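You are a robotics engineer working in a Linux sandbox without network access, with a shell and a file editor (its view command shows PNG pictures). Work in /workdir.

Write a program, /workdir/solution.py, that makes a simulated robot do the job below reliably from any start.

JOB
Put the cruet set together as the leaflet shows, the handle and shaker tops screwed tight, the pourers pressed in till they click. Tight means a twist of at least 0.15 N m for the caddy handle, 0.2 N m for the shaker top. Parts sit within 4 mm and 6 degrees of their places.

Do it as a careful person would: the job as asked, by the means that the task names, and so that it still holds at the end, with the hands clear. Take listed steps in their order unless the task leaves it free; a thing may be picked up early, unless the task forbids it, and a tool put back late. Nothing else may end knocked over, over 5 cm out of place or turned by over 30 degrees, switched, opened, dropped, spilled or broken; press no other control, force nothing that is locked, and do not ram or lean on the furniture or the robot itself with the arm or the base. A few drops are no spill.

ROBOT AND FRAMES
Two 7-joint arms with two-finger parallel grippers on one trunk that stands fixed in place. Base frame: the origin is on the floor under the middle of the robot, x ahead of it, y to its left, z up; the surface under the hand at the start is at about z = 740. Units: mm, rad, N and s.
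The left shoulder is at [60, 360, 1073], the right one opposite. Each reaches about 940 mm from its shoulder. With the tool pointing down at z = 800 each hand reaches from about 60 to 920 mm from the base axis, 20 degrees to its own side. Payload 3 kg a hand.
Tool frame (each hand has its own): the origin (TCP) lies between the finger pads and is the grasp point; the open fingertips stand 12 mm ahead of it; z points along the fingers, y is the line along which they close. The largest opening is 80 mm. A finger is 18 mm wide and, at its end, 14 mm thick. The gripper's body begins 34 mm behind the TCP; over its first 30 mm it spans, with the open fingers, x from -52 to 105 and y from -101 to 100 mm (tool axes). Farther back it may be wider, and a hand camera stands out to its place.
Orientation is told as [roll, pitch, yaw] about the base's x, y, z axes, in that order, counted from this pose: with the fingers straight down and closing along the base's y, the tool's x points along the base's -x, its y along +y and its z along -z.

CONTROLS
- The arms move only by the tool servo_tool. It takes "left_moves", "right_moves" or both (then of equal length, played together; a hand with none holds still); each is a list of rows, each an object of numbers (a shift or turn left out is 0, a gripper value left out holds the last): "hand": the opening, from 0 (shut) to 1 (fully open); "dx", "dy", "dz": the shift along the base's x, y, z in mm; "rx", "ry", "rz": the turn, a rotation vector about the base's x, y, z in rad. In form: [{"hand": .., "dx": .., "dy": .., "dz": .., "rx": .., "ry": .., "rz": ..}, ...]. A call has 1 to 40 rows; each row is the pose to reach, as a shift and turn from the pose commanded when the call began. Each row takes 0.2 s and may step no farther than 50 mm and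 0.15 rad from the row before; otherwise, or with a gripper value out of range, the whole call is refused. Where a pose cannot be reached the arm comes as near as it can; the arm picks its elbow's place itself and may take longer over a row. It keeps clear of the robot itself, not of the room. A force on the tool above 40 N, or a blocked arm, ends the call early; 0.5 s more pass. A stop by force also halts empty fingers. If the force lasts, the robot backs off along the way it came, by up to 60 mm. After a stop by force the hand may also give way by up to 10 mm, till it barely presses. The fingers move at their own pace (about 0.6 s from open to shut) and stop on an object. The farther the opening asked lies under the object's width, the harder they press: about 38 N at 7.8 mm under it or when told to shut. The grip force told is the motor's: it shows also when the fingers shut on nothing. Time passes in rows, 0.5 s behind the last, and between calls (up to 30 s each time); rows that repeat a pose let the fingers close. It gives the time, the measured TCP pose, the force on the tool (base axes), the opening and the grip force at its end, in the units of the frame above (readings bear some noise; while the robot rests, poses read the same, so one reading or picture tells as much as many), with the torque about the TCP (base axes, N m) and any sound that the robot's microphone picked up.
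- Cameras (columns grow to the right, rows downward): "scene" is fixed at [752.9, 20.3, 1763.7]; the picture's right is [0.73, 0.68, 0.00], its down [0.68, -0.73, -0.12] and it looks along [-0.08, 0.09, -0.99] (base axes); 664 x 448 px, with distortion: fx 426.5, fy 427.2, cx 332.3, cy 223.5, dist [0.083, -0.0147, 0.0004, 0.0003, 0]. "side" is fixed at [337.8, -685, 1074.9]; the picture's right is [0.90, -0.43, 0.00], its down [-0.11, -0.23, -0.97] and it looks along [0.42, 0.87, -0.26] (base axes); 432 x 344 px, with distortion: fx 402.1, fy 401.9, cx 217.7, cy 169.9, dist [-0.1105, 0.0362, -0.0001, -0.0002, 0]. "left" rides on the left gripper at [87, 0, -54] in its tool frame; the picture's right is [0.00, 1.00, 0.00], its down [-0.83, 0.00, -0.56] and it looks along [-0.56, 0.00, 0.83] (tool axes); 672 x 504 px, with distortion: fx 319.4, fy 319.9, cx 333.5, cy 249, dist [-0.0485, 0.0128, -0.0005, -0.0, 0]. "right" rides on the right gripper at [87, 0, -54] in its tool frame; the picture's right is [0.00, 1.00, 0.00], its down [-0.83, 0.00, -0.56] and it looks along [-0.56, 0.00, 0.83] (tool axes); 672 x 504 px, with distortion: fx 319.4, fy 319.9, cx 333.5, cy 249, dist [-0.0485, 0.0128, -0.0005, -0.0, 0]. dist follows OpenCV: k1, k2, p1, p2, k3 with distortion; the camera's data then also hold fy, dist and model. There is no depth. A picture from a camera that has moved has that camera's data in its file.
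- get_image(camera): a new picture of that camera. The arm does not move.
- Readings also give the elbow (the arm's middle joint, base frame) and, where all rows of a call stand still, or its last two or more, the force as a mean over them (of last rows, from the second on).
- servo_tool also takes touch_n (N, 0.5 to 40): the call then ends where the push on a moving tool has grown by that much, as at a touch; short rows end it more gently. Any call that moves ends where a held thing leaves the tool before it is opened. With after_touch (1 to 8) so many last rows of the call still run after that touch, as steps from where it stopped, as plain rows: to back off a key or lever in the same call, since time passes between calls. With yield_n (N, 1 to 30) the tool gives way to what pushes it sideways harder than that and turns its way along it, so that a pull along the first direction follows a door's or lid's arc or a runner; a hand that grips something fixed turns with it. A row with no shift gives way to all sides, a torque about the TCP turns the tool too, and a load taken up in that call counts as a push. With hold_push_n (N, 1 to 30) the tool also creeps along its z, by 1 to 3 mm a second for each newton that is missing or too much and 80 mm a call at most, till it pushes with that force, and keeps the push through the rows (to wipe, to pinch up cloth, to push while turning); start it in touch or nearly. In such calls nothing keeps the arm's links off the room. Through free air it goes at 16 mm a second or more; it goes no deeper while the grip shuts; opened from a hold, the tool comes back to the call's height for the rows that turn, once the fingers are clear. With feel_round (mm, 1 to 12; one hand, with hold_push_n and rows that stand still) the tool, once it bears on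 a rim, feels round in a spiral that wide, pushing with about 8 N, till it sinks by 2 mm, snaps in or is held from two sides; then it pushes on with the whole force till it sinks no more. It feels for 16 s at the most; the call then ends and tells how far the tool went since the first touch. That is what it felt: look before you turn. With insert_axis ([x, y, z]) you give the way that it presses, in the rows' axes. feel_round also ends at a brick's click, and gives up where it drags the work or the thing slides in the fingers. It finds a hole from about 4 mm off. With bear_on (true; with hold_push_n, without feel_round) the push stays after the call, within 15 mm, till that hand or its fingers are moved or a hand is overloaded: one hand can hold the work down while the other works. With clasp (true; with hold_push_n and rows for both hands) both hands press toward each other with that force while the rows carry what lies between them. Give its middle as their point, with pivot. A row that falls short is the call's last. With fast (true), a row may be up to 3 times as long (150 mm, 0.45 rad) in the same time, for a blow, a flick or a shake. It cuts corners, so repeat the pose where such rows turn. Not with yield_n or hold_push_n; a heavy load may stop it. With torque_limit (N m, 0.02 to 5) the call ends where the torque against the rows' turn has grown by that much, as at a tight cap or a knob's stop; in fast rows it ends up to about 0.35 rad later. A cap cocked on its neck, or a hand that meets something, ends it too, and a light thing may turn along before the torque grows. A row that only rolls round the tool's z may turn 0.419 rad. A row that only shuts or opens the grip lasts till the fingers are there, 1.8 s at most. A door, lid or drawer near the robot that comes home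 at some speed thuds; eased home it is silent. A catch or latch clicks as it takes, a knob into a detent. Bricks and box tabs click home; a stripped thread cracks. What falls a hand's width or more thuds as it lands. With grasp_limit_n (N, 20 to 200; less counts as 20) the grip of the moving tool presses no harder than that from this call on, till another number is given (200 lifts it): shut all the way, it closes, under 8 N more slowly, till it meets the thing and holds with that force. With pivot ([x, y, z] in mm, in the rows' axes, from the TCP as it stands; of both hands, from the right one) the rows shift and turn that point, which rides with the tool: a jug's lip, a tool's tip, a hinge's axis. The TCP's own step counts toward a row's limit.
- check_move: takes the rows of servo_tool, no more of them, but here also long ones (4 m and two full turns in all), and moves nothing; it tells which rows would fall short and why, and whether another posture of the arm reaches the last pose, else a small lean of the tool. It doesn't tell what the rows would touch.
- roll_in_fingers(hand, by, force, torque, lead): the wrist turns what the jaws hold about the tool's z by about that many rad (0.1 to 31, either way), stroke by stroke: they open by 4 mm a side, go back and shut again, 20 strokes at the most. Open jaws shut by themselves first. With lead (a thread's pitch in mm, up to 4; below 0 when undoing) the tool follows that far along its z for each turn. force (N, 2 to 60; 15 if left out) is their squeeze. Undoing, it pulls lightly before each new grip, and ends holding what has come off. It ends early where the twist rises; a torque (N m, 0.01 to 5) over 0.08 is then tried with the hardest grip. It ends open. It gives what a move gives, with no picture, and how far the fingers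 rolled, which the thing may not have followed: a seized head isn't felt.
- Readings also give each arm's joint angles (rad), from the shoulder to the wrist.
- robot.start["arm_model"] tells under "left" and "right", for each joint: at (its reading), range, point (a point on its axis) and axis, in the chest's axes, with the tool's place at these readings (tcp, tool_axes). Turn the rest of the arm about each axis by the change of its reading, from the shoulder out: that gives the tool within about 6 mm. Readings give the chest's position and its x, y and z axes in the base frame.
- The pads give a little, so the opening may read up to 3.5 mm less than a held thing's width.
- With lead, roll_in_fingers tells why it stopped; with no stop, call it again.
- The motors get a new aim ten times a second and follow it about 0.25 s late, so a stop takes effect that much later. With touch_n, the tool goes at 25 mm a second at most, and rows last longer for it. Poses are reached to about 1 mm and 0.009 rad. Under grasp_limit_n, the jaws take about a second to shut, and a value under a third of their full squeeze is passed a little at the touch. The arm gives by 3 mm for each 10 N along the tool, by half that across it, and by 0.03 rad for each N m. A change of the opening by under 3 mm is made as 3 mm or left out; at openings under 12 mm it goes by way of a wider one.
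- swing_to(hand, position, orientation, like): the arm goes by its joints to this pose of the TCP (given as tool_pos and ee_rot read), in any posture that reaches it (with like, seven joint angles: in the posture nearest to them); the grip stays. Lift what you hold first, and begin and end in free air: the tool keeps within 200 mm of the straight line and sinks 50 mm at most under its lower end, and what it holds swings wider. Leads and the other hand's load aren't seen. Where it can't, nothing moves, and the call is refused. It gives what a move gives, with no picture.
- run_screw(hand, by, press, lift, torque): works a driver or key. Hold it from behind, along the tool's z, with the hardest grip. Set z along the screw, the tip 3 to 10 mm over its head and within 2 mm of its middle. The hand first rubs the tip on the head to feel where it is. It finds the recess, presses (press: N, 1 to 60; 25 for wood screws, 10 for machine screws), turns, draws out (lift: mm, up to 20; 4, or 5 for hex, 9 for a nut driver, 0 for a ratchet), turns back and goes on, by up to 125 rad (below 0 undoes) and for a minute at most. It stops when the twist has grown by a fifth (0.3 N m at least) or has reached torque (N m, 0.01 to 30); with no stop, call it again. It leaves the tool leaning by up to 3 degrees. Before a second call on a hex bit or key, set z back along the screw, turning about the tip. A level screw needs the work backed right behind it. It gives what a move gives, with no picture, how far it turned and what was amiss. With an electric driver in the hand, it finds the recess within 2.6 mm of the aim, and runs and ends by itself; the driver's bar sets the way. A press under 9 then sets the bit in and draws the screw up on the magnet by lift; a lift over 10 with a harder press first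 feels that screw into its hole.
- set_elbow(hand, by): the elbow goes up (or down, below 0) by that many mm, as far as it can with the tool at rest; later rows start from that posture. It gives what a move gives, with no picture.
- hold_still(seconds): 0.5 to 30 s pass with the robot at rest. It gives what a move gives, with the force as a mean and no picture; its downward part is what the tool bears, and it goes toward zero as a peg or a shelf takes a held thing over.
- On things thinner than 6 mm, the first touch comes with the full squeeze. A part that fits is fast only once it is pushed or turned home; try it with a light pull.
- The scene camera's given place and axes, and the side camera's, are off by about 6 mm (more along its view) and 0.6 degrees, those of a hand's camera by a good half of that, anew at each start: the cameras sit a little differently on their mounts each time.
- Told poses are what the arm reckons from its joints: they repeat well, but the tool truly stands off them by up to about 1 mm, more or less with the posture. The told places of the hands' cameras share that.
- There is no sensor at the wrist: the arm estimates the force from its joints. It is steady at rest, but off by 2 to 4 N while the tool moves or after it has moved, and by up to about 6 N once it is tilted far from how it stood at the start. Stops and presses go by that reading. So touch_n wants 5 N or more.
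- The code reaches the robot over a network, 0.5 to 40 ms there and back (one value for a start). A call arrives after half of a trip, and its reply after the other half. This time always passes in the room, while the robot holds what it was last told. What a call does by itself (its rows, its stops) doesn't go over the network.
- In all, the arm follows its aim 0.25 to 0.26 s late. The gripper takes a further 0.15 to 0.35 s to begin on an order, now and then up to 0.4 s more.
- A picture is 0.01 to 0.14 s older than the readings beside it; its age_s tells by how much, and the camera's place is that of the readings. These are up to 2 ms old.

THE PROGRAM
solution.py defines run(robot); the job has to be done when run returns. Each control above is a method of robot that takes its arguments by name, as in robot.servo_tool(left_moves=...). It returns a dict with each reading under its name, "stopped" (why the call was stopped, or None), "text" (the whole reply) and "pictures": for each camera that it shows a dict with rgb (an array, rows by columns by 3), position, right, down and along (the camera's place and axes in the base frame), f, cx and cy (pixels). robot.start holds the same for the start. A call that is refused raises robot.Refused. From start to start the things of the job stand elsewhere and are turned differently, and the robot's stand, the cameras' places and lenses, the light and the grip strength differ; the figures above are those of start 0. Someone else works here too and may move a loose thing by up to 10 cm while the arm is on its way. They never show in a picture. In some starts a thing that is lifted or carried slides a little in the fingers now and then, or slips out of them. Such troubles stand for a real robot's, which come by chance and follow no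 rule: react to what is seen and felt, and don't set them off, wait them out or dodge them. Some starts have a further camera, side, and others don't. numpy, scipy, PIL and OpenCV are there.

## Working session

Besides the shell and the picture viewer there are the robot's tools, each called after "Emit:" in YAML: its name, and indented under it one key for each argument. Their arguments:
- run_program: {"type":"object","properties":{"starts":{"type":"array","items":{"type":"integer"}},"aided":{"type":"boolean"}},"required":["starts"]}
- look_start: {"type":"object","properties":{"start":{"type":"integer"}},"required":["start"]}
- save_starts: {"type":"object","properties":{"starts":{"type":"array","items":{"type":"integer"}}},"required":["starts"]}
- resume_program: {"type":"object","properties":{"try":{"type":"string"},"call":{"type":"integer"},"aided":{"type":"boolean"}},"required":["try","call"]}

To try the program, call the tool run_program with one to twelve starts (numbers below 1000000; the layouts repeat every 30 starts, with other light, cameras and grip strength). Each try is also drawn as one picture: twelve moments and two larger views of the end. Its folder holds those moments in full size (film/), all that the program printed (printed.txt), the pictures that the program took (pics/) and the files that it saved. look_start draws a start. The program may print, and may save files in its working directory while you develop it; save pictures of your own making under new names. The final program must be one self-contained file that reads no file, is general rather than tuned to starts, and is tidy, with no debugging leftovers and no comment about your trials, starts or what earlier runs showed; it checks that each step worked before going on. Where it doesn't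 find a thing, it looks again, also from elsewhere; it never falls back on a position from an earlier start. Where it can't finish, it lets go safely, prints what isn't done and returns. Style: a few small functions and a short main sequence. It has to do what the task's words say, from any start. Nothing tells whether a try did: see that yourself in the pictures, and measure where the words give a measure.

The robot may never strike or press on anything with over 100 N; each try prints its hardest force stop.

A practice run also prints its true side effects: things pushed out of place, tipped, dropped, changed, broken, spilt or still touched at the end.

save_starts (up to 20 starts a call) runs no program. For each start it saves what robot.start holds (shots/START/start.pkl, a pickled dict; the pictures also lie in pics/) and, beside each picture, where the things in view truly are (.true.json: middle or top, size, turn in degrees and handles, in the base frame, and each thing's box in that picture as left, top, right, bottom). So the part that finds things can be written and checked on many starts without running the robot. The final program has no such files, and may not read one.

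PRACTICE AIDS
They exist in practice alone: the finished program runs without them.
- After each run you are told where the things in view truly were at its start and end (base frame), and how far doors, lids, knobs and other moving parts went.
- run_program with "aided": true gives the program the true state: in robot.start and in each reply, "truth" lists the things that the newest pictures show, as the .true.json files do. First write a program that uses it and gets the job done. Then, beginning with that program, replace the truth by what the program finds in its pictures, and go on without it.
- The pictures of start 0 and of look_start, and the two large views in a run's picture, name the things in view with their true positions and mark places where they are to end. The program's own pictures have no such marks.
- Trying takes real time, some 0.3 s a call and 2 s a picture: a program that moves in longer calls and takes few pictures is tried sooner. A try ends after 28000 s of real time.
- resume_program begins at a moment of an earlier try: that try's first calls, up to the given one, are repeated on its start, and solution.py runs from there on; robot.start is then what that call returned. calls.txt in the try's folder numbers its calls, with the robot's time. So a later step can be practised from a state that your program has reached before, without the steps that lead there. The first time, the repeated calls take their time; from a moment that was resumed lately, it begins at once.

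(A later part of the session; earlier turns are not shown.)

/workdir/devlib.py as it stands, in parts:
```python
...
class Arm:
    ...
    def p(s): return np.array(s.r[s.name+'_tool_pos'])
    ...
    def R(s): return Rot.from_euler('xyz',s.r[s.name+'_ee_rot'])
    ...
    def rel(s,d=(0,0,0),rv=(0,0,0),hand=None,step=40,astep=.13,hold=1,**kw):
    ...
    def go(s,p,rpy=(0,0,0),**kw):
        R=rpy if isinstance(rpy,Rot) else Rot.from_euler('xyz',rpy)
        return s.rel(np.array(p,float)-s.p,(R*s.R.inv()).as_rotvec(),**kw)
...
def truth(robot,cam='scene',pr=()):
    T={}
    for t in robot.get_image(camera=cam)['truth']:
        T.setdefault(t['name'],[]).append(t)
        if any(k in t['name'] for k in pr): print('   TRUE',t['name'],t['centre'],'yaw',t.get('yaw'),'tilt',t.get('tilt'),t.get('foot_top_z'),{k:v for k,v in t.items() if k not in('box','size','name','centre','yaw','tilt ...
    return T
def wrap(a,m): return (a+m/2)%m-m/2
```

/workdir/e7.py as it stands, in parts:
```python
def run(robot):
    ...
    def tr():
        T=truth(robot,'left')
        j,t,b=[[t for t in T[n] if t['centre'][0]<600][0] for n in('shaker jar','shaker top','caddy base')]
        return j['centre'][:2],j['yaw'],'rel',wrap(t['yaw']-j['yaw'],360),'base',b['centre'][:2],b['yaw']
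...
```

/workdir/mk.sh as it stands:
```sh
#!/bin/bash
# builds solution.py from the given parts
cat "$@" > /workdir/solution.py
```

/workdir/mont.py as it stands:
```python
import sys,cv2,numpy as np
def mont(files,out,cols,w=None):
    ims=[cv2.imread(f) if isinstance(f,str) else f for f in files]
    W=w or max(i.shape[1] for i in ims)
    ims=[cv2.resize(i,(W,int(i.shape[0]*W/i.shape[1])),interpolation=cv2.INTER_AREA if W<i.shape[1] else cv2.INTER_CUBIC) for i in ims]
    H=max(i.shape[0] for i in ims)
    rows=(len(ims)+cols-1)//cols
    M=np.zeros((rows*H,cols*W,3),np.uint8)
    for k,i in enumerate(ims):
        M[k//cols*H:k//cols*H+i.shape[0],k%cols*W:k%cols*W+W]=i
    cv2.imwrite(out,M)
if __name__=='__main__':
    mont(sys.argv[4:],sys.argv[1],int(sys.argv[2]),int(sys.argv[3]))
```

```bash
cd /workdir; d=$(ls -d runs/* | tail -1); echo $d; grep -v "\[763.0" $d/printed.txt | cut -c1-240 | tail -n +6 | head -32
```

```text
runs/012_start0
 right t 495.6 [777.9, -139.1, 863.0] [0.005, 0.005, -0.004] F [0.2, 1.2, 0.4] M [-0.21, -0.34, -0.04] w 22.6 37.6 ['stops so far: 1, the hardest at 40 N']
 right t 497.4 [777.9, -139.8, 1053.5] [0.005, 0.005, -0.004] F [1.1, -1.1, 0.1] M [0.05, -0.09, -0.04] w 22.6 37.7 ['stops so far: 1, the hardest at 40 N']
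   TRUE oil bottle [778.0, -140.0, 996.0] yaw 88.0 tilt 0 [935.0, 1057.0] 
 right t 500.7 [469.6, 89.4, 1049.6] [-0.002, -0.005, 1.623] F [0.5, 1.1, 0.5] M [-0.17, -0.36, -0.09] w 22.6 37.9 ['stops so far: 1, the hardest at 40 N']
 right t 502.2 [470.6, 87.9, 925.1] [-0.007, 0.003, 1.623] F [-0.6, 1.0, -1.6] M [-0.11, -0.26, -0.07] w 22.6 37.9 ['stops so far: 1, the hardest at 40 N']
 right t 503.1 [470.9, 87.7, 924.8] [0.007, 0.002, 1.623] F [-0.3, 1.2, -1.8] M [-0.11, -0.18, -0.03] w 22.6 37.7 ['stops so far: 1, the hardest at 40 N']
   TRUE oil bottle [471.0, 88.0, 868.0] yaw -179.0 tilt 0 [807.0, 929.0] 
 right t 506.1 [470.7, 87.7, 873.8] [0.003, 0.004, 1.623] F [1.3, -0.1, 0.1] M [-0.07, -0.09, -0.1] w 22.6 38.5 ['stops so far: 1, the hardest at 40 N', "stopped in row 12 (right hand): the force on the tool changed by as much as was asked;
   TRUE oil bottle [471.0, 88.0, 817.0] yaw -179.0 tilt 0 [756.0, 878.0] 
 right t 507.2 [470.4, 87.9, 873.8] [0.005, 0.002, 1.623] F [2.0, 0.1, -0.5] M [-0.04, 0.08, -0.08] w 43.5 0.0 ['stops so far: 1, the hardest at 40 N']
 right t 508.7 [470.0, 87.5, 1003.9] [0.005, 0.0, 1.621] F [0.4, 1.8, -0.7] M [-0.13, -0.23, -0.22] w 43.5 0.1 ['stops so far: 1, the hardest at 40 N']
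 right t 512.0 [480.0, -250.1, 1000.3] [0.005, -0.002, 0.002] F [-0.8, 1.7, -0.1] M [-0.2, -0.26, -0.06] w 43.5 0.1 ['stops so far: 1, the hardest at 40 N']
 right t 515.4 [470.0, -121.3, 899.6] [-0.009, -0.6, 1.574] F [1.3, 0.2, 0.1] M [-0.03, -0.17, 0.13] w 43.5 0.0 ['stops so far: 1, the hardest at 40 N']
 left t 518.2 [770.7, 359.6, 900.1] [-0.002, 0.0, -0.002] F [0.9, -0.4, -0.4] M [0.11, 0.25, -0.03] w 47.5 0.2 ['stops so far: 1, the hardest at 40 N']
 left t 519.8 [771.0, 360.7, 773.6] [-0.002, 0.0, -0.002] F [0.1, -1.2, 1.0] M [0.14, 0.16, 0.04] w 47.5 0.1 ['stops so far: 1, the hardest at 40 N']
 left t 520.7 [771.0, 359.1, 773.9] [-0.002, 0.0, -0.002] F [0.3, -1.6, 0.7] M [0.13, 0.14, -0.03] w 47.5 0.0 ['stops so far: 1, the hardest at 40 N']
 left t 522.5 [771.3, 359.8, 774.8] [0.004, -0.003, -0.002] F [1.2, -0.3, 0.3] M [-0.07, 0.04, 0.03] w 21.8 38.2 ['stops so far: 1, the hardest at 40 N']
 left t 524.2 [771.0, 359.8, 974.8] [0.002, -0.005, -0.002] F [1.3, -1.2, -0.7] M [0.19, 0.24, -0.08] w 21.8 38.0 ['stops so far: 1, the hardest at 40 N']
   TRUE pourer [762.0, 435.0, 775.0] yaw 97.0 tilt 0 [747.0, 803.0] 
   TRUE pourer [771.0, 361.0, 976.0] yaw 97.0 tilt 0 [948.0, 1004.0] 
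 left t 527.4 [470.0, 87.8, 973.8] [0.0, 0.007, -1.515] F [1.2, 0.3, -0.8] M [0.02, 0.21, 0.12] w 21.8 38.3 ['stops so far: 1, the hardest at 40 N']
 left t 528.6 [470.1, 87.6, 911.6] [0.0, -0.005, -1.513] F [1.6, 0.0, 0.2] M [-0.03, 0.24, -0.08] w 21.8 38.3 ['stops so far: 1, the hardest at 40 N']
 left t 529.5 [470.4, 88.6, 912.6] [0.002, 0.002, -1.522] F [1.6, -0.2, 0.3] M [0.04, 0.27, -0.01] w 21.8 38.1 ['stops so far: 1, the hardest at 40 N']
   TRUE oil bottle [470.0, 88.0, 817.0] yaw -179.0 tilt 0 [756.0, 878.0] 
   TRUE pourer [762.0, 435.0, 775.0] yaw 97.0 tilt 0 [747.0, 803.0] 
   TRUE pourer [471.0, 89.0, 914.0] yaw 10.0 tilt 0 [886.0, 942.0] 
 left t 532.7 [470.4, 88.1, 891.8] [0.002, 0.002, -1.522] F [-0.7, 0.2, -0.4] M [-0.17, -0.11, -0.08] w 21.8 38.9 ['stops so far: 1, the hardest at 40 N', "stopped in row 13 (left hand): the force on the tool changed by as much as was asked
   TRUE pourer [762.0, 435.0, 775.0] yaw 97.0 tilt 0 [747.0, 803.0] 
   TRUE pourer [471.0, 88.0, 893.0] yaw 10.0 tilt 0 [865.0, 921.0] 
 left t 534.1 [471.4, 87.2, 892.0] [0.003, -0.001, -1.522] F [0.3, -0.9, -0.3] M [0.08, 0.07, 0.09] w 21.8 38.0 ['stops so far: 1, the hardest at 40 N', "stopped in row 4 (left hand): the force on the tool changed by as much as was asked; t
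   TRUE pourer [762.0, 435.0, 775.0] yaw 97.0 tilt 0 [747.0, 803.0] 
   TRUE pourer [472.0, 88.0, 893.0] yaw 10.0 tilt 0 [865.0, 921.0] 
```

```bash
cd /workdir
cat > e9.py <<'E'
def run(robot):
    L=Arm(robot,'left');R=Arm(robot,'right')
    Arm.show=lambda s,tag='':None
    def fine(A,p,y=(0,0,0),L=0):
        A.go(p,y)
        for k in range(4):
            e=np.array(p,float)+[0,0,-L]-(A.p+A.R.apply([0,0,-L]))
            if np.abs(e).max()<.3: break
            A.rel(e)
    def pick(A,p,y=(0,0,0),hand=.7,up=150):
        A.go([*p[:2],1000],y,hand=hand);fine(A,p,y);A.rel(hand=0,hold=0);A.rel([0,0,up])
    def tol(tag,A,H,z,dz,y=(0,0,0),L=0,offs=(1,1.5,2,2.5,3,4)):
        A.go([*H,1040],y);out=[]
        for o in offs:
            for d in ((.7,.7),(-.7,-.7)):
                fine(A,[H[0]+o*d[0],H[1]+o*d[1],z],y,L);A.rel([0,0,-dz],touch_n=7,step=3)
                out.append((o,round(float(z-A.p[2]),1)));A.go([*A.p[:2],z],A.R)
        T=truth(robot,A.name)
        print(tag,out,T['caddy base'][0]['centre'],T['caddy base'][0]['yaw'])
        return np.array(T['caddy base'][0]['centre'][:2])
    def put(A,H,z,dz,y=(0,0,0),L=0,hand=1):
        fine(A,[*H,z],y,L);A.rel([0,0,-dz],touch_n=7,step=3);print('put',z-A.p[2]);A.rel(hand=hand,hold=0);A.rel([0,0,130])
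    W=np.array([470.5,30.4])
    L.rel(hand=0,hold=0);L.rel([0,0,30])
    W=tol('plate',L,W,806,16,offs=(1,1.5,2,3));put(L,W,806,16)
    pick(L,[779,284,851.5])
    tol('handle',L,W,917,12,L=106,offs=(1,1.5,2,3));L.rel([0,0,30]);L.go([779,284,950]);put(L,[779,284],858,12,hand=.7);L.go([420,330,1000])
    W=np.array(truth(robot)['caddy base'][0]['centre'][:2])
    pick(R,[703,-137,820]);H=W+[55.2,0]
    W=tol('jar',R,H,877,20,L=75,offs=(1.5,2,3,4));H=W+[55.2,0];put(R,H,877,50,L=75,hand=.7)
    pick(R,[632,-134,759]);tol('cap',R,H,864,15,offs=(1.5,2,3,4));put(R,H,864,15,hand=.7)
    pick(R,[778,-139,863],up=190);H=W+[0,55.2]
    W=tol('bottle',R,H,920,20,L=118,offs=(1.5,2,3,4));H=W+[0,55.2];put(R,H,920,50,L=118,hand=.7);R.go([420,-330,1000])
    pick(L,[771,360,775.3],up=200);tol('pourer',L,H,910,22,L=28,offs=(1.5,2,3,4))
E
./mk.sh devlib.py e9.py; sed -n 28,33p runs/005_start0/calls.txt
```

```text
28 34.4 s servo_tool
29 34.4 s get_image
30 37.2 s servo_tool
31 37.2 s get_image
32 38.3 s servo_tool
33 39.6 s servo_tool
```

Emit:
resume_program:
  try: "runs/005_start0"
  call: 32
  aided: true

```text
start 0: the program ran to its end; ended at 456 s after 367 calls; force stops 5, the hardest at 70 N; side effects: none; picture: runs/013_start0/film.png
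truly, at the start (base frame, mm): caddy base middle [659.0, 102.0, 774.0], turned 106.0 degrees; gallery plate middle [661.0, 377.0, 759.0], turned -83.0 degrees; oil bottle middle [778.0, -139.0, 806.0], turned 88.0 degrees; vinegar bottle middle [774.0, -239.0, 806.0], turned 88.0 degrees; shaker jar middle [703.0, -137.0, 790.0], turned 88.0 degrees; shaker jar middle [699.0, -236.0, 790.0], turned 88.0 degrees; caddy handle middle [779.0, 284.0, 804.0], turned 97.0 degrees; pourer middle [763.0, 435.0, 775.0], turned 97.0 degrees; pourer middle [771.0, 360.0, 775.0], turned 97.0 degrees; shaker top middle [632.0, -134.0, 754.0], turned 88.0 degrees; shaker top middle [628.0, -234.0, 754.0], turned 88.0 degrees; grey bottle tray middle [703.0, -187.0, 747.0], turned -92.0 degrees; grey caddy tray middle [688.0, 355.0, 750.0], turned -83.0 degrees
truly, at the end (base frame, mm): caddy base middle [469.0, 31.0, 774.0], turned 135.0 degrees; gallery plate middle [469.0, 34.0, 798.0], turned -43.0 degrees; oil bottle middle [470.0, 86.0, 828.0], turned 88.0 degrees; vinegar bottle middle [774.0, -239.0, 806.0], turned 88.0 degrees; shaker jar middle [524.0, 34.0, 803.0], turned 90.0 degrees; shaker jar middle [699.0, -236.0, 790.0], turned 88.0 degrees; caddy handle middle [779.0, 284.0, 804.0], turned 101.0 degrees; pourer middle [762.0, 435.0, 775.0], turned 97.0 degrees; pourer middle [771.0, 360.0, 775.0], turned 97.0 degrees; shaker top middle [488.0, 47.0, 806.0], turned 111.0 degrees; shaker top middle [628.0, -234.0, 754.0], turned 88.0 degrees; grey caddy tray middle [688.0, 356.0, 750.0], turned -83.0 degrees; grey bottle tray middle [703.0, -187.0, 747.0], turned -92.0 degrees
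plate [(1, 9.2), (1, 11.6), (1.5, 8.6), (1.5, 9.2), (2, 7.4), (2, 12.1), (3, 6.1), (3, 8.2)] [470.0, 30.0, 774.0] 135.0
put 12.100000000000023
handle [(1, 5.8), (1, 6.1), (1.5, 6.2), (1.5, 6.4), (2, 6.3), (2, 5.7), (3, 2.6), (3, 6.4)] [469.0, 31.0, 774.0] 135.0
put 6.2000000000000455
jar [(1.5, 19.5), (1.5, 20.4), (2, 20.0), (2, 19.3), (3, 19.6), (3, 18.7), (4, 20.1), (4, 18.0)] [469.0, 31.0, 774.0] 135.0
put 30.0
cap [(1.5, 8.4), (1.5, 9.4), (2, 3.1), (2, 8.7), (3, 4.7), (3, 6.5), (4, 5.1), (4, 5.8)] [469.0, 31.0, 774.0] 135.0
put 6.0
bottle [(1.5, 20.2), (1.5, 19.8), (2, 19.8), (2, 19.9), (3, 19.8), (3, 19.7), (4, 19.9), (4, 20.4)] [469.0, 31.0, 774.0] 135.0
put 34.799999999999955
pourer [(1.5, 8.7), (1.5, 8.8), (2, 8.9), (2, 8.9), (3, 9.0), (3, 8.6), (4, 8.7), (4, 8.9)] [469.0, 31.0, 774.0] 135.0
```

View /workdir/runs/013_start0/film.png

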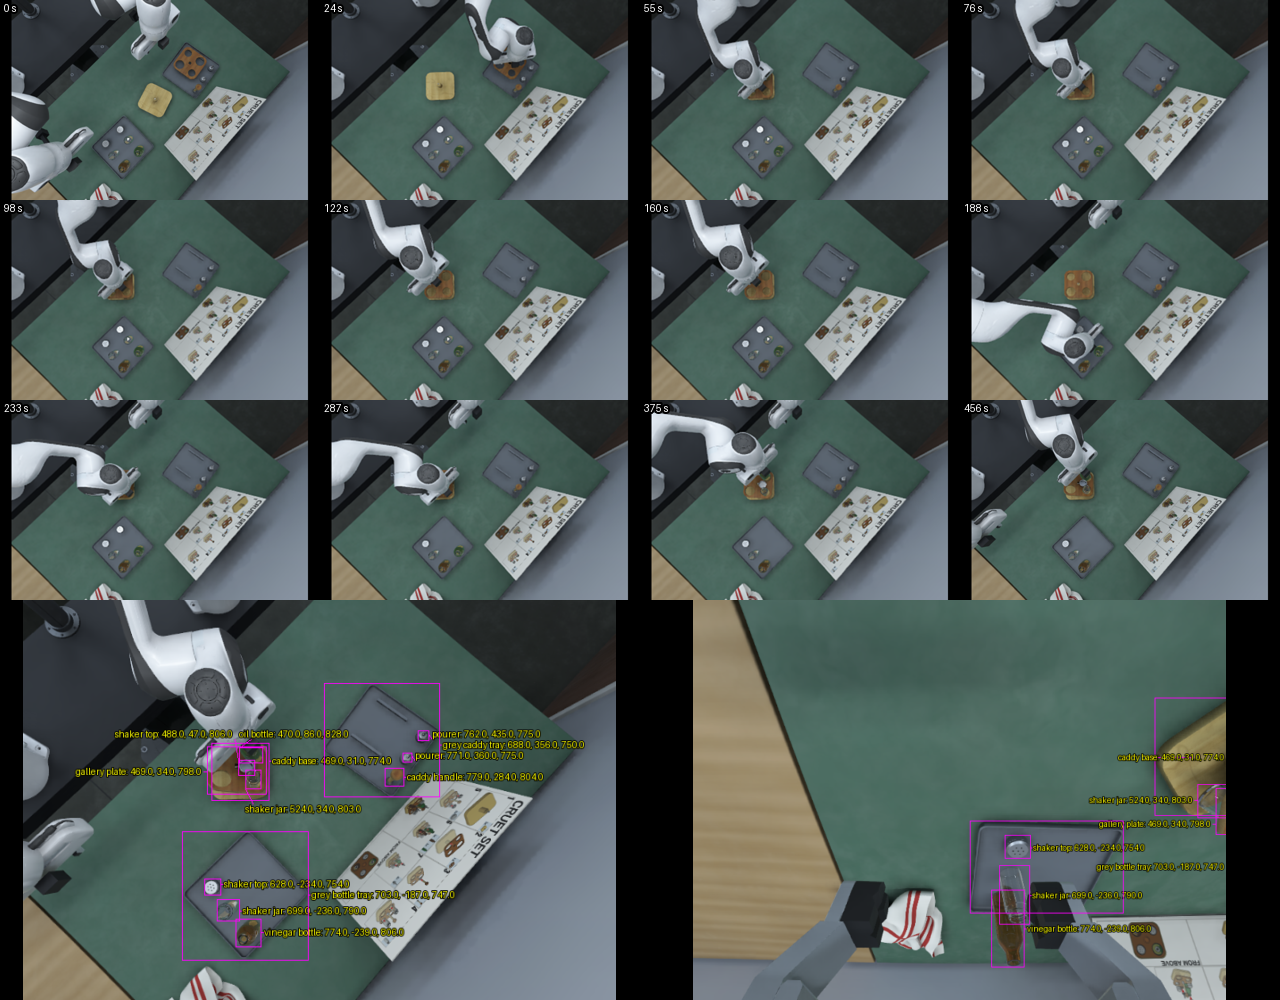

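```bash
cd /workdir; ls runs/013_start0/pics/*.png | tr '\n' ' '; python3 - <<'E'
from tools import *
import glob
fs=[f for f in sorted(glob.glob('runs/013_start0/pics/*.png')) if '/000' not in f and 'scene' not in f][-6:]
mont([cv2.rotate(cv2.imread(f),cv2.ROTATE_180) for f in fs],'v/a.png',3,560)
E
```

```text
runs/013_start0/pics/097_left.png runs/013_start0/pics/178_left.png runs/013_start0/pics/189_scene.png runs/013_start0/pics/242_right.png runs/013_start0/pics/308_right.png runs/013_start0/pics/370_right.png runs/013_start0/pics/445_left.png 
```

View /workdir/v/a.png

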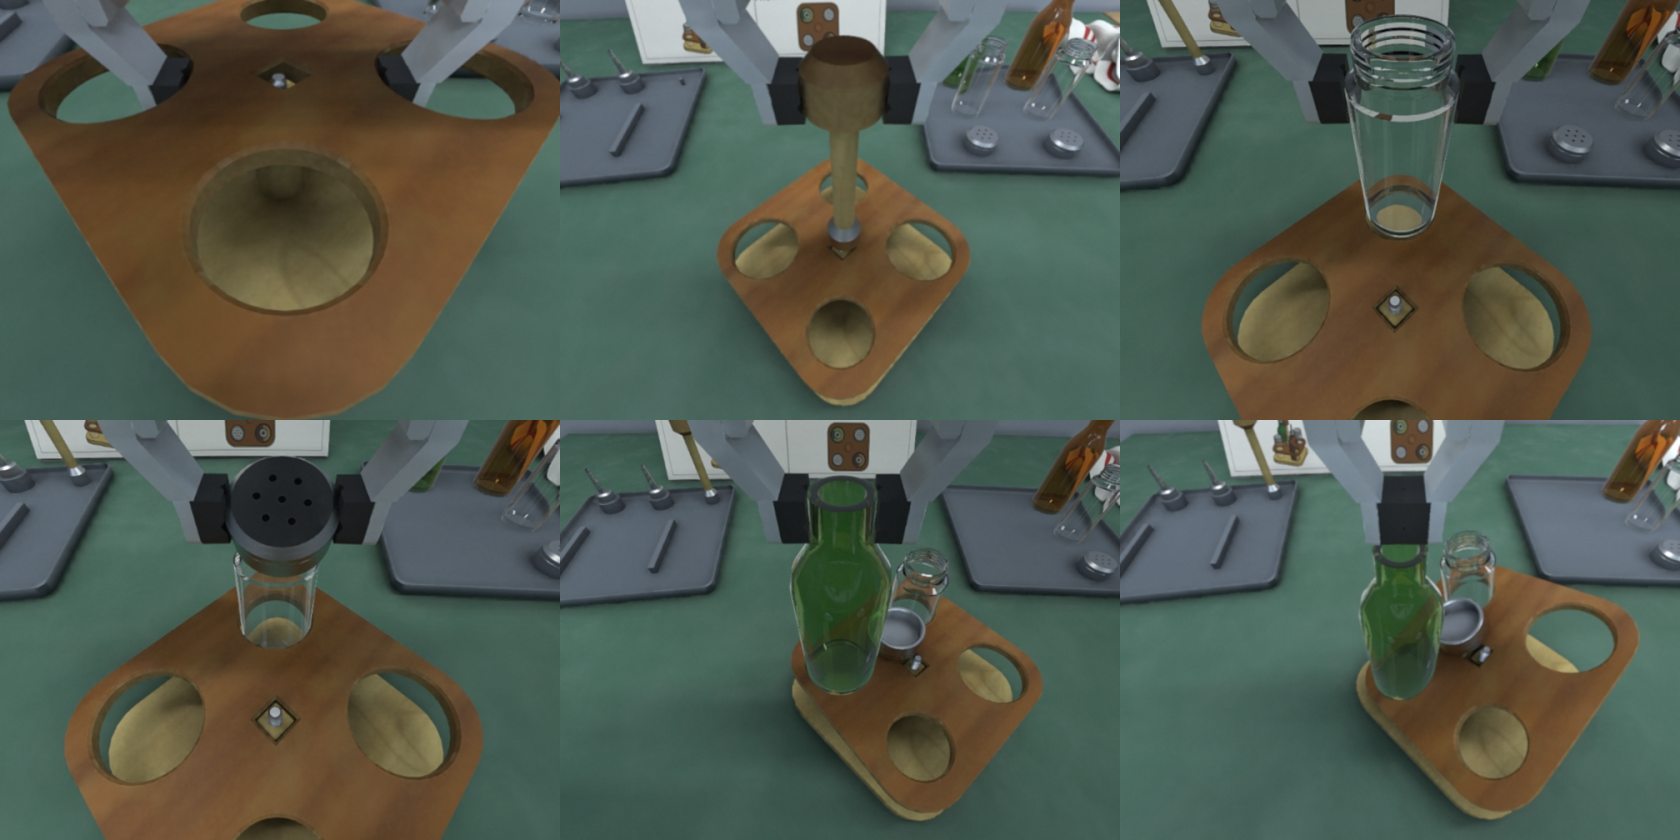

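```bash
cd /workdir
cat > e10.py <<'E'
import json
def run(robot):
    L=Arm(robot,'left');R=Arm(robot,'right')
    Arm.show=lambda s,tag='':None
    log=[]
    def snap(A,tag):
        r=robot.get_image(camera=A.name);T={}
        for t in r['truth']: T.setdefault(t['name'],[]).append(t)
        c=r['pictures'][A.name]
        log.append(dict(tag=tag,arm=A.name,p=A.p.tolist(),rot=A.r[A.name+'_ee_rot'],cam=c['position'].tolist(),truth=r['truth'],w=A.r[A.name+'_gripper_width']))
        json.dump(log,open('log.json','w'))
        return T
    def near(T,n,p):
        c=[t for t in T.get(n,[])]
        return min(c,key=lambda t:np.linalg.norm(np.array(t['centre'][:2])-p[:2])) if c else None
    def rot(yaw,lean): return Rot.from_euler('z',yaw)*Rot.from_euler('y',-lean)
    def carry(A,n,p,gz,top,up,yaw=0,to=None,dyaw=0):
        sh=np.array([60,360 if A is L else -360]);lean=max(0,(np.linalg.norm(p[:2]-sh)-770)/200)
        A.go([*p[:2],max(top+50,920)],rot(yaw,lean),hand=1.);t=near(snap(A,'hover '+n),n,p);q=np.array(t['centre'])
        if np.linalg.norm(q-p)>3: print('MOVED',n,p,q);A.go([*q[:2],920],rot(yaw,lean));t=near(snap(A,'hover '+n),n,q);q=np.array(t['centre'])
        if n=='caddy base': dyaw=-wrap(np.radians(t['yaw']-45),np.pi/2)
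        A.rel(hand=1. if 'plate' in n else .7,hold=0);A.go([*q[:2],gz+8],rot(yaw,lean));A.go([*q[:2],gz],rot(yaw,lean),touch_n=8);A.rel(hand=0,hold=0);out=[]
        def st(tag):
            t=near(snap(A,tag+' '+n),n,A.p)
            out.append((tag,A.r[A.name+'_gripper_width'],None if t is None else (np.round(A.R.inv().apply(np.array(t['centre'])-A.p),0).tolist(),t['tilt'])))
        st('grip');A.rel([0,0,up]);st('lift')
        if to is None:
            A.go([*W,gz+up],rot(yaw,lean));st('carry');A.go([*q[:2],gz+up],rot(yaw,lean));st('back');A.go([*q[:2],gz+8],rot(yaw,lean),touch_n=10)
        else:
            A.go([*to,gz+up],rot(yaw,lean));A.go([*to,gz+up],rot(yaw+dyaw,lean));st('carry');A.go([*to,gz+8],rot(yaw+dyaw,lean))
        A.rel([0,0,-14],touch_n=6,step=3);A.rel(hand=1. if 'plate' in n else .7,hold=0);A.rel([0,0,150])
        print(n,A.r[A.name+'_finger_force'],out)
    L.go([480,220,1080]);R.go([480,-220,1080])
    T=snap(L,'over');T2=snap(R,'over')
    for k,v in T2.items():
        if len(v)>=len(T.get(k,[])): T[k]=v
    P=lambda n,i=0: np.array(sorted(T[n],key=lambda t:-t['centre'][1])[i]['centre'])
    W=np.array([P('shaker top')[0]-185,(P('shaker top')[1]+P('gallery plate')[1]-25)/2])
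    R.go([400,-420,1050]);L.go([400,420,1050])
    b=P('caddy base');A=L if b[1]>0 else R
    carry(A,'caddy base',b,786,808,30,to=W);A.go([400,420 if A is L else -420,1050])
    for A,s in((L,-1),(R,1)):
        for yaw,z in((-.7,860),(.8,950),(.8,830),(2.3,860)):
            A.go([*W,z],rot(s*yaw,0),hand=1.);snap(A,'calib')
        A.go([*W,1000],rot(s*.8,0));A.go([400,-420*s,1050])
    carry(L,'gallery plate',P('gallery plate'),760,763,130,yaw=np.radians(T['gallery plate'][0]['yaw']+45))
    carry(L,'caddy handle',P('caddy handle'),851.5,863,100)
    carry(L,'pourer',P('pourer'),775,803,140);L.go([400,420,1050])
    carry(R,'shaker jar',P('shaker jar'),820,835,130)
    carry(R,'shaker top',P('shaker top'),760,763,130)
    carry(R,'oil bottle',P('oil bottle'),863,867,130)
E
./mk.sh devlib.py e10.py
```

```text
(no output)
```

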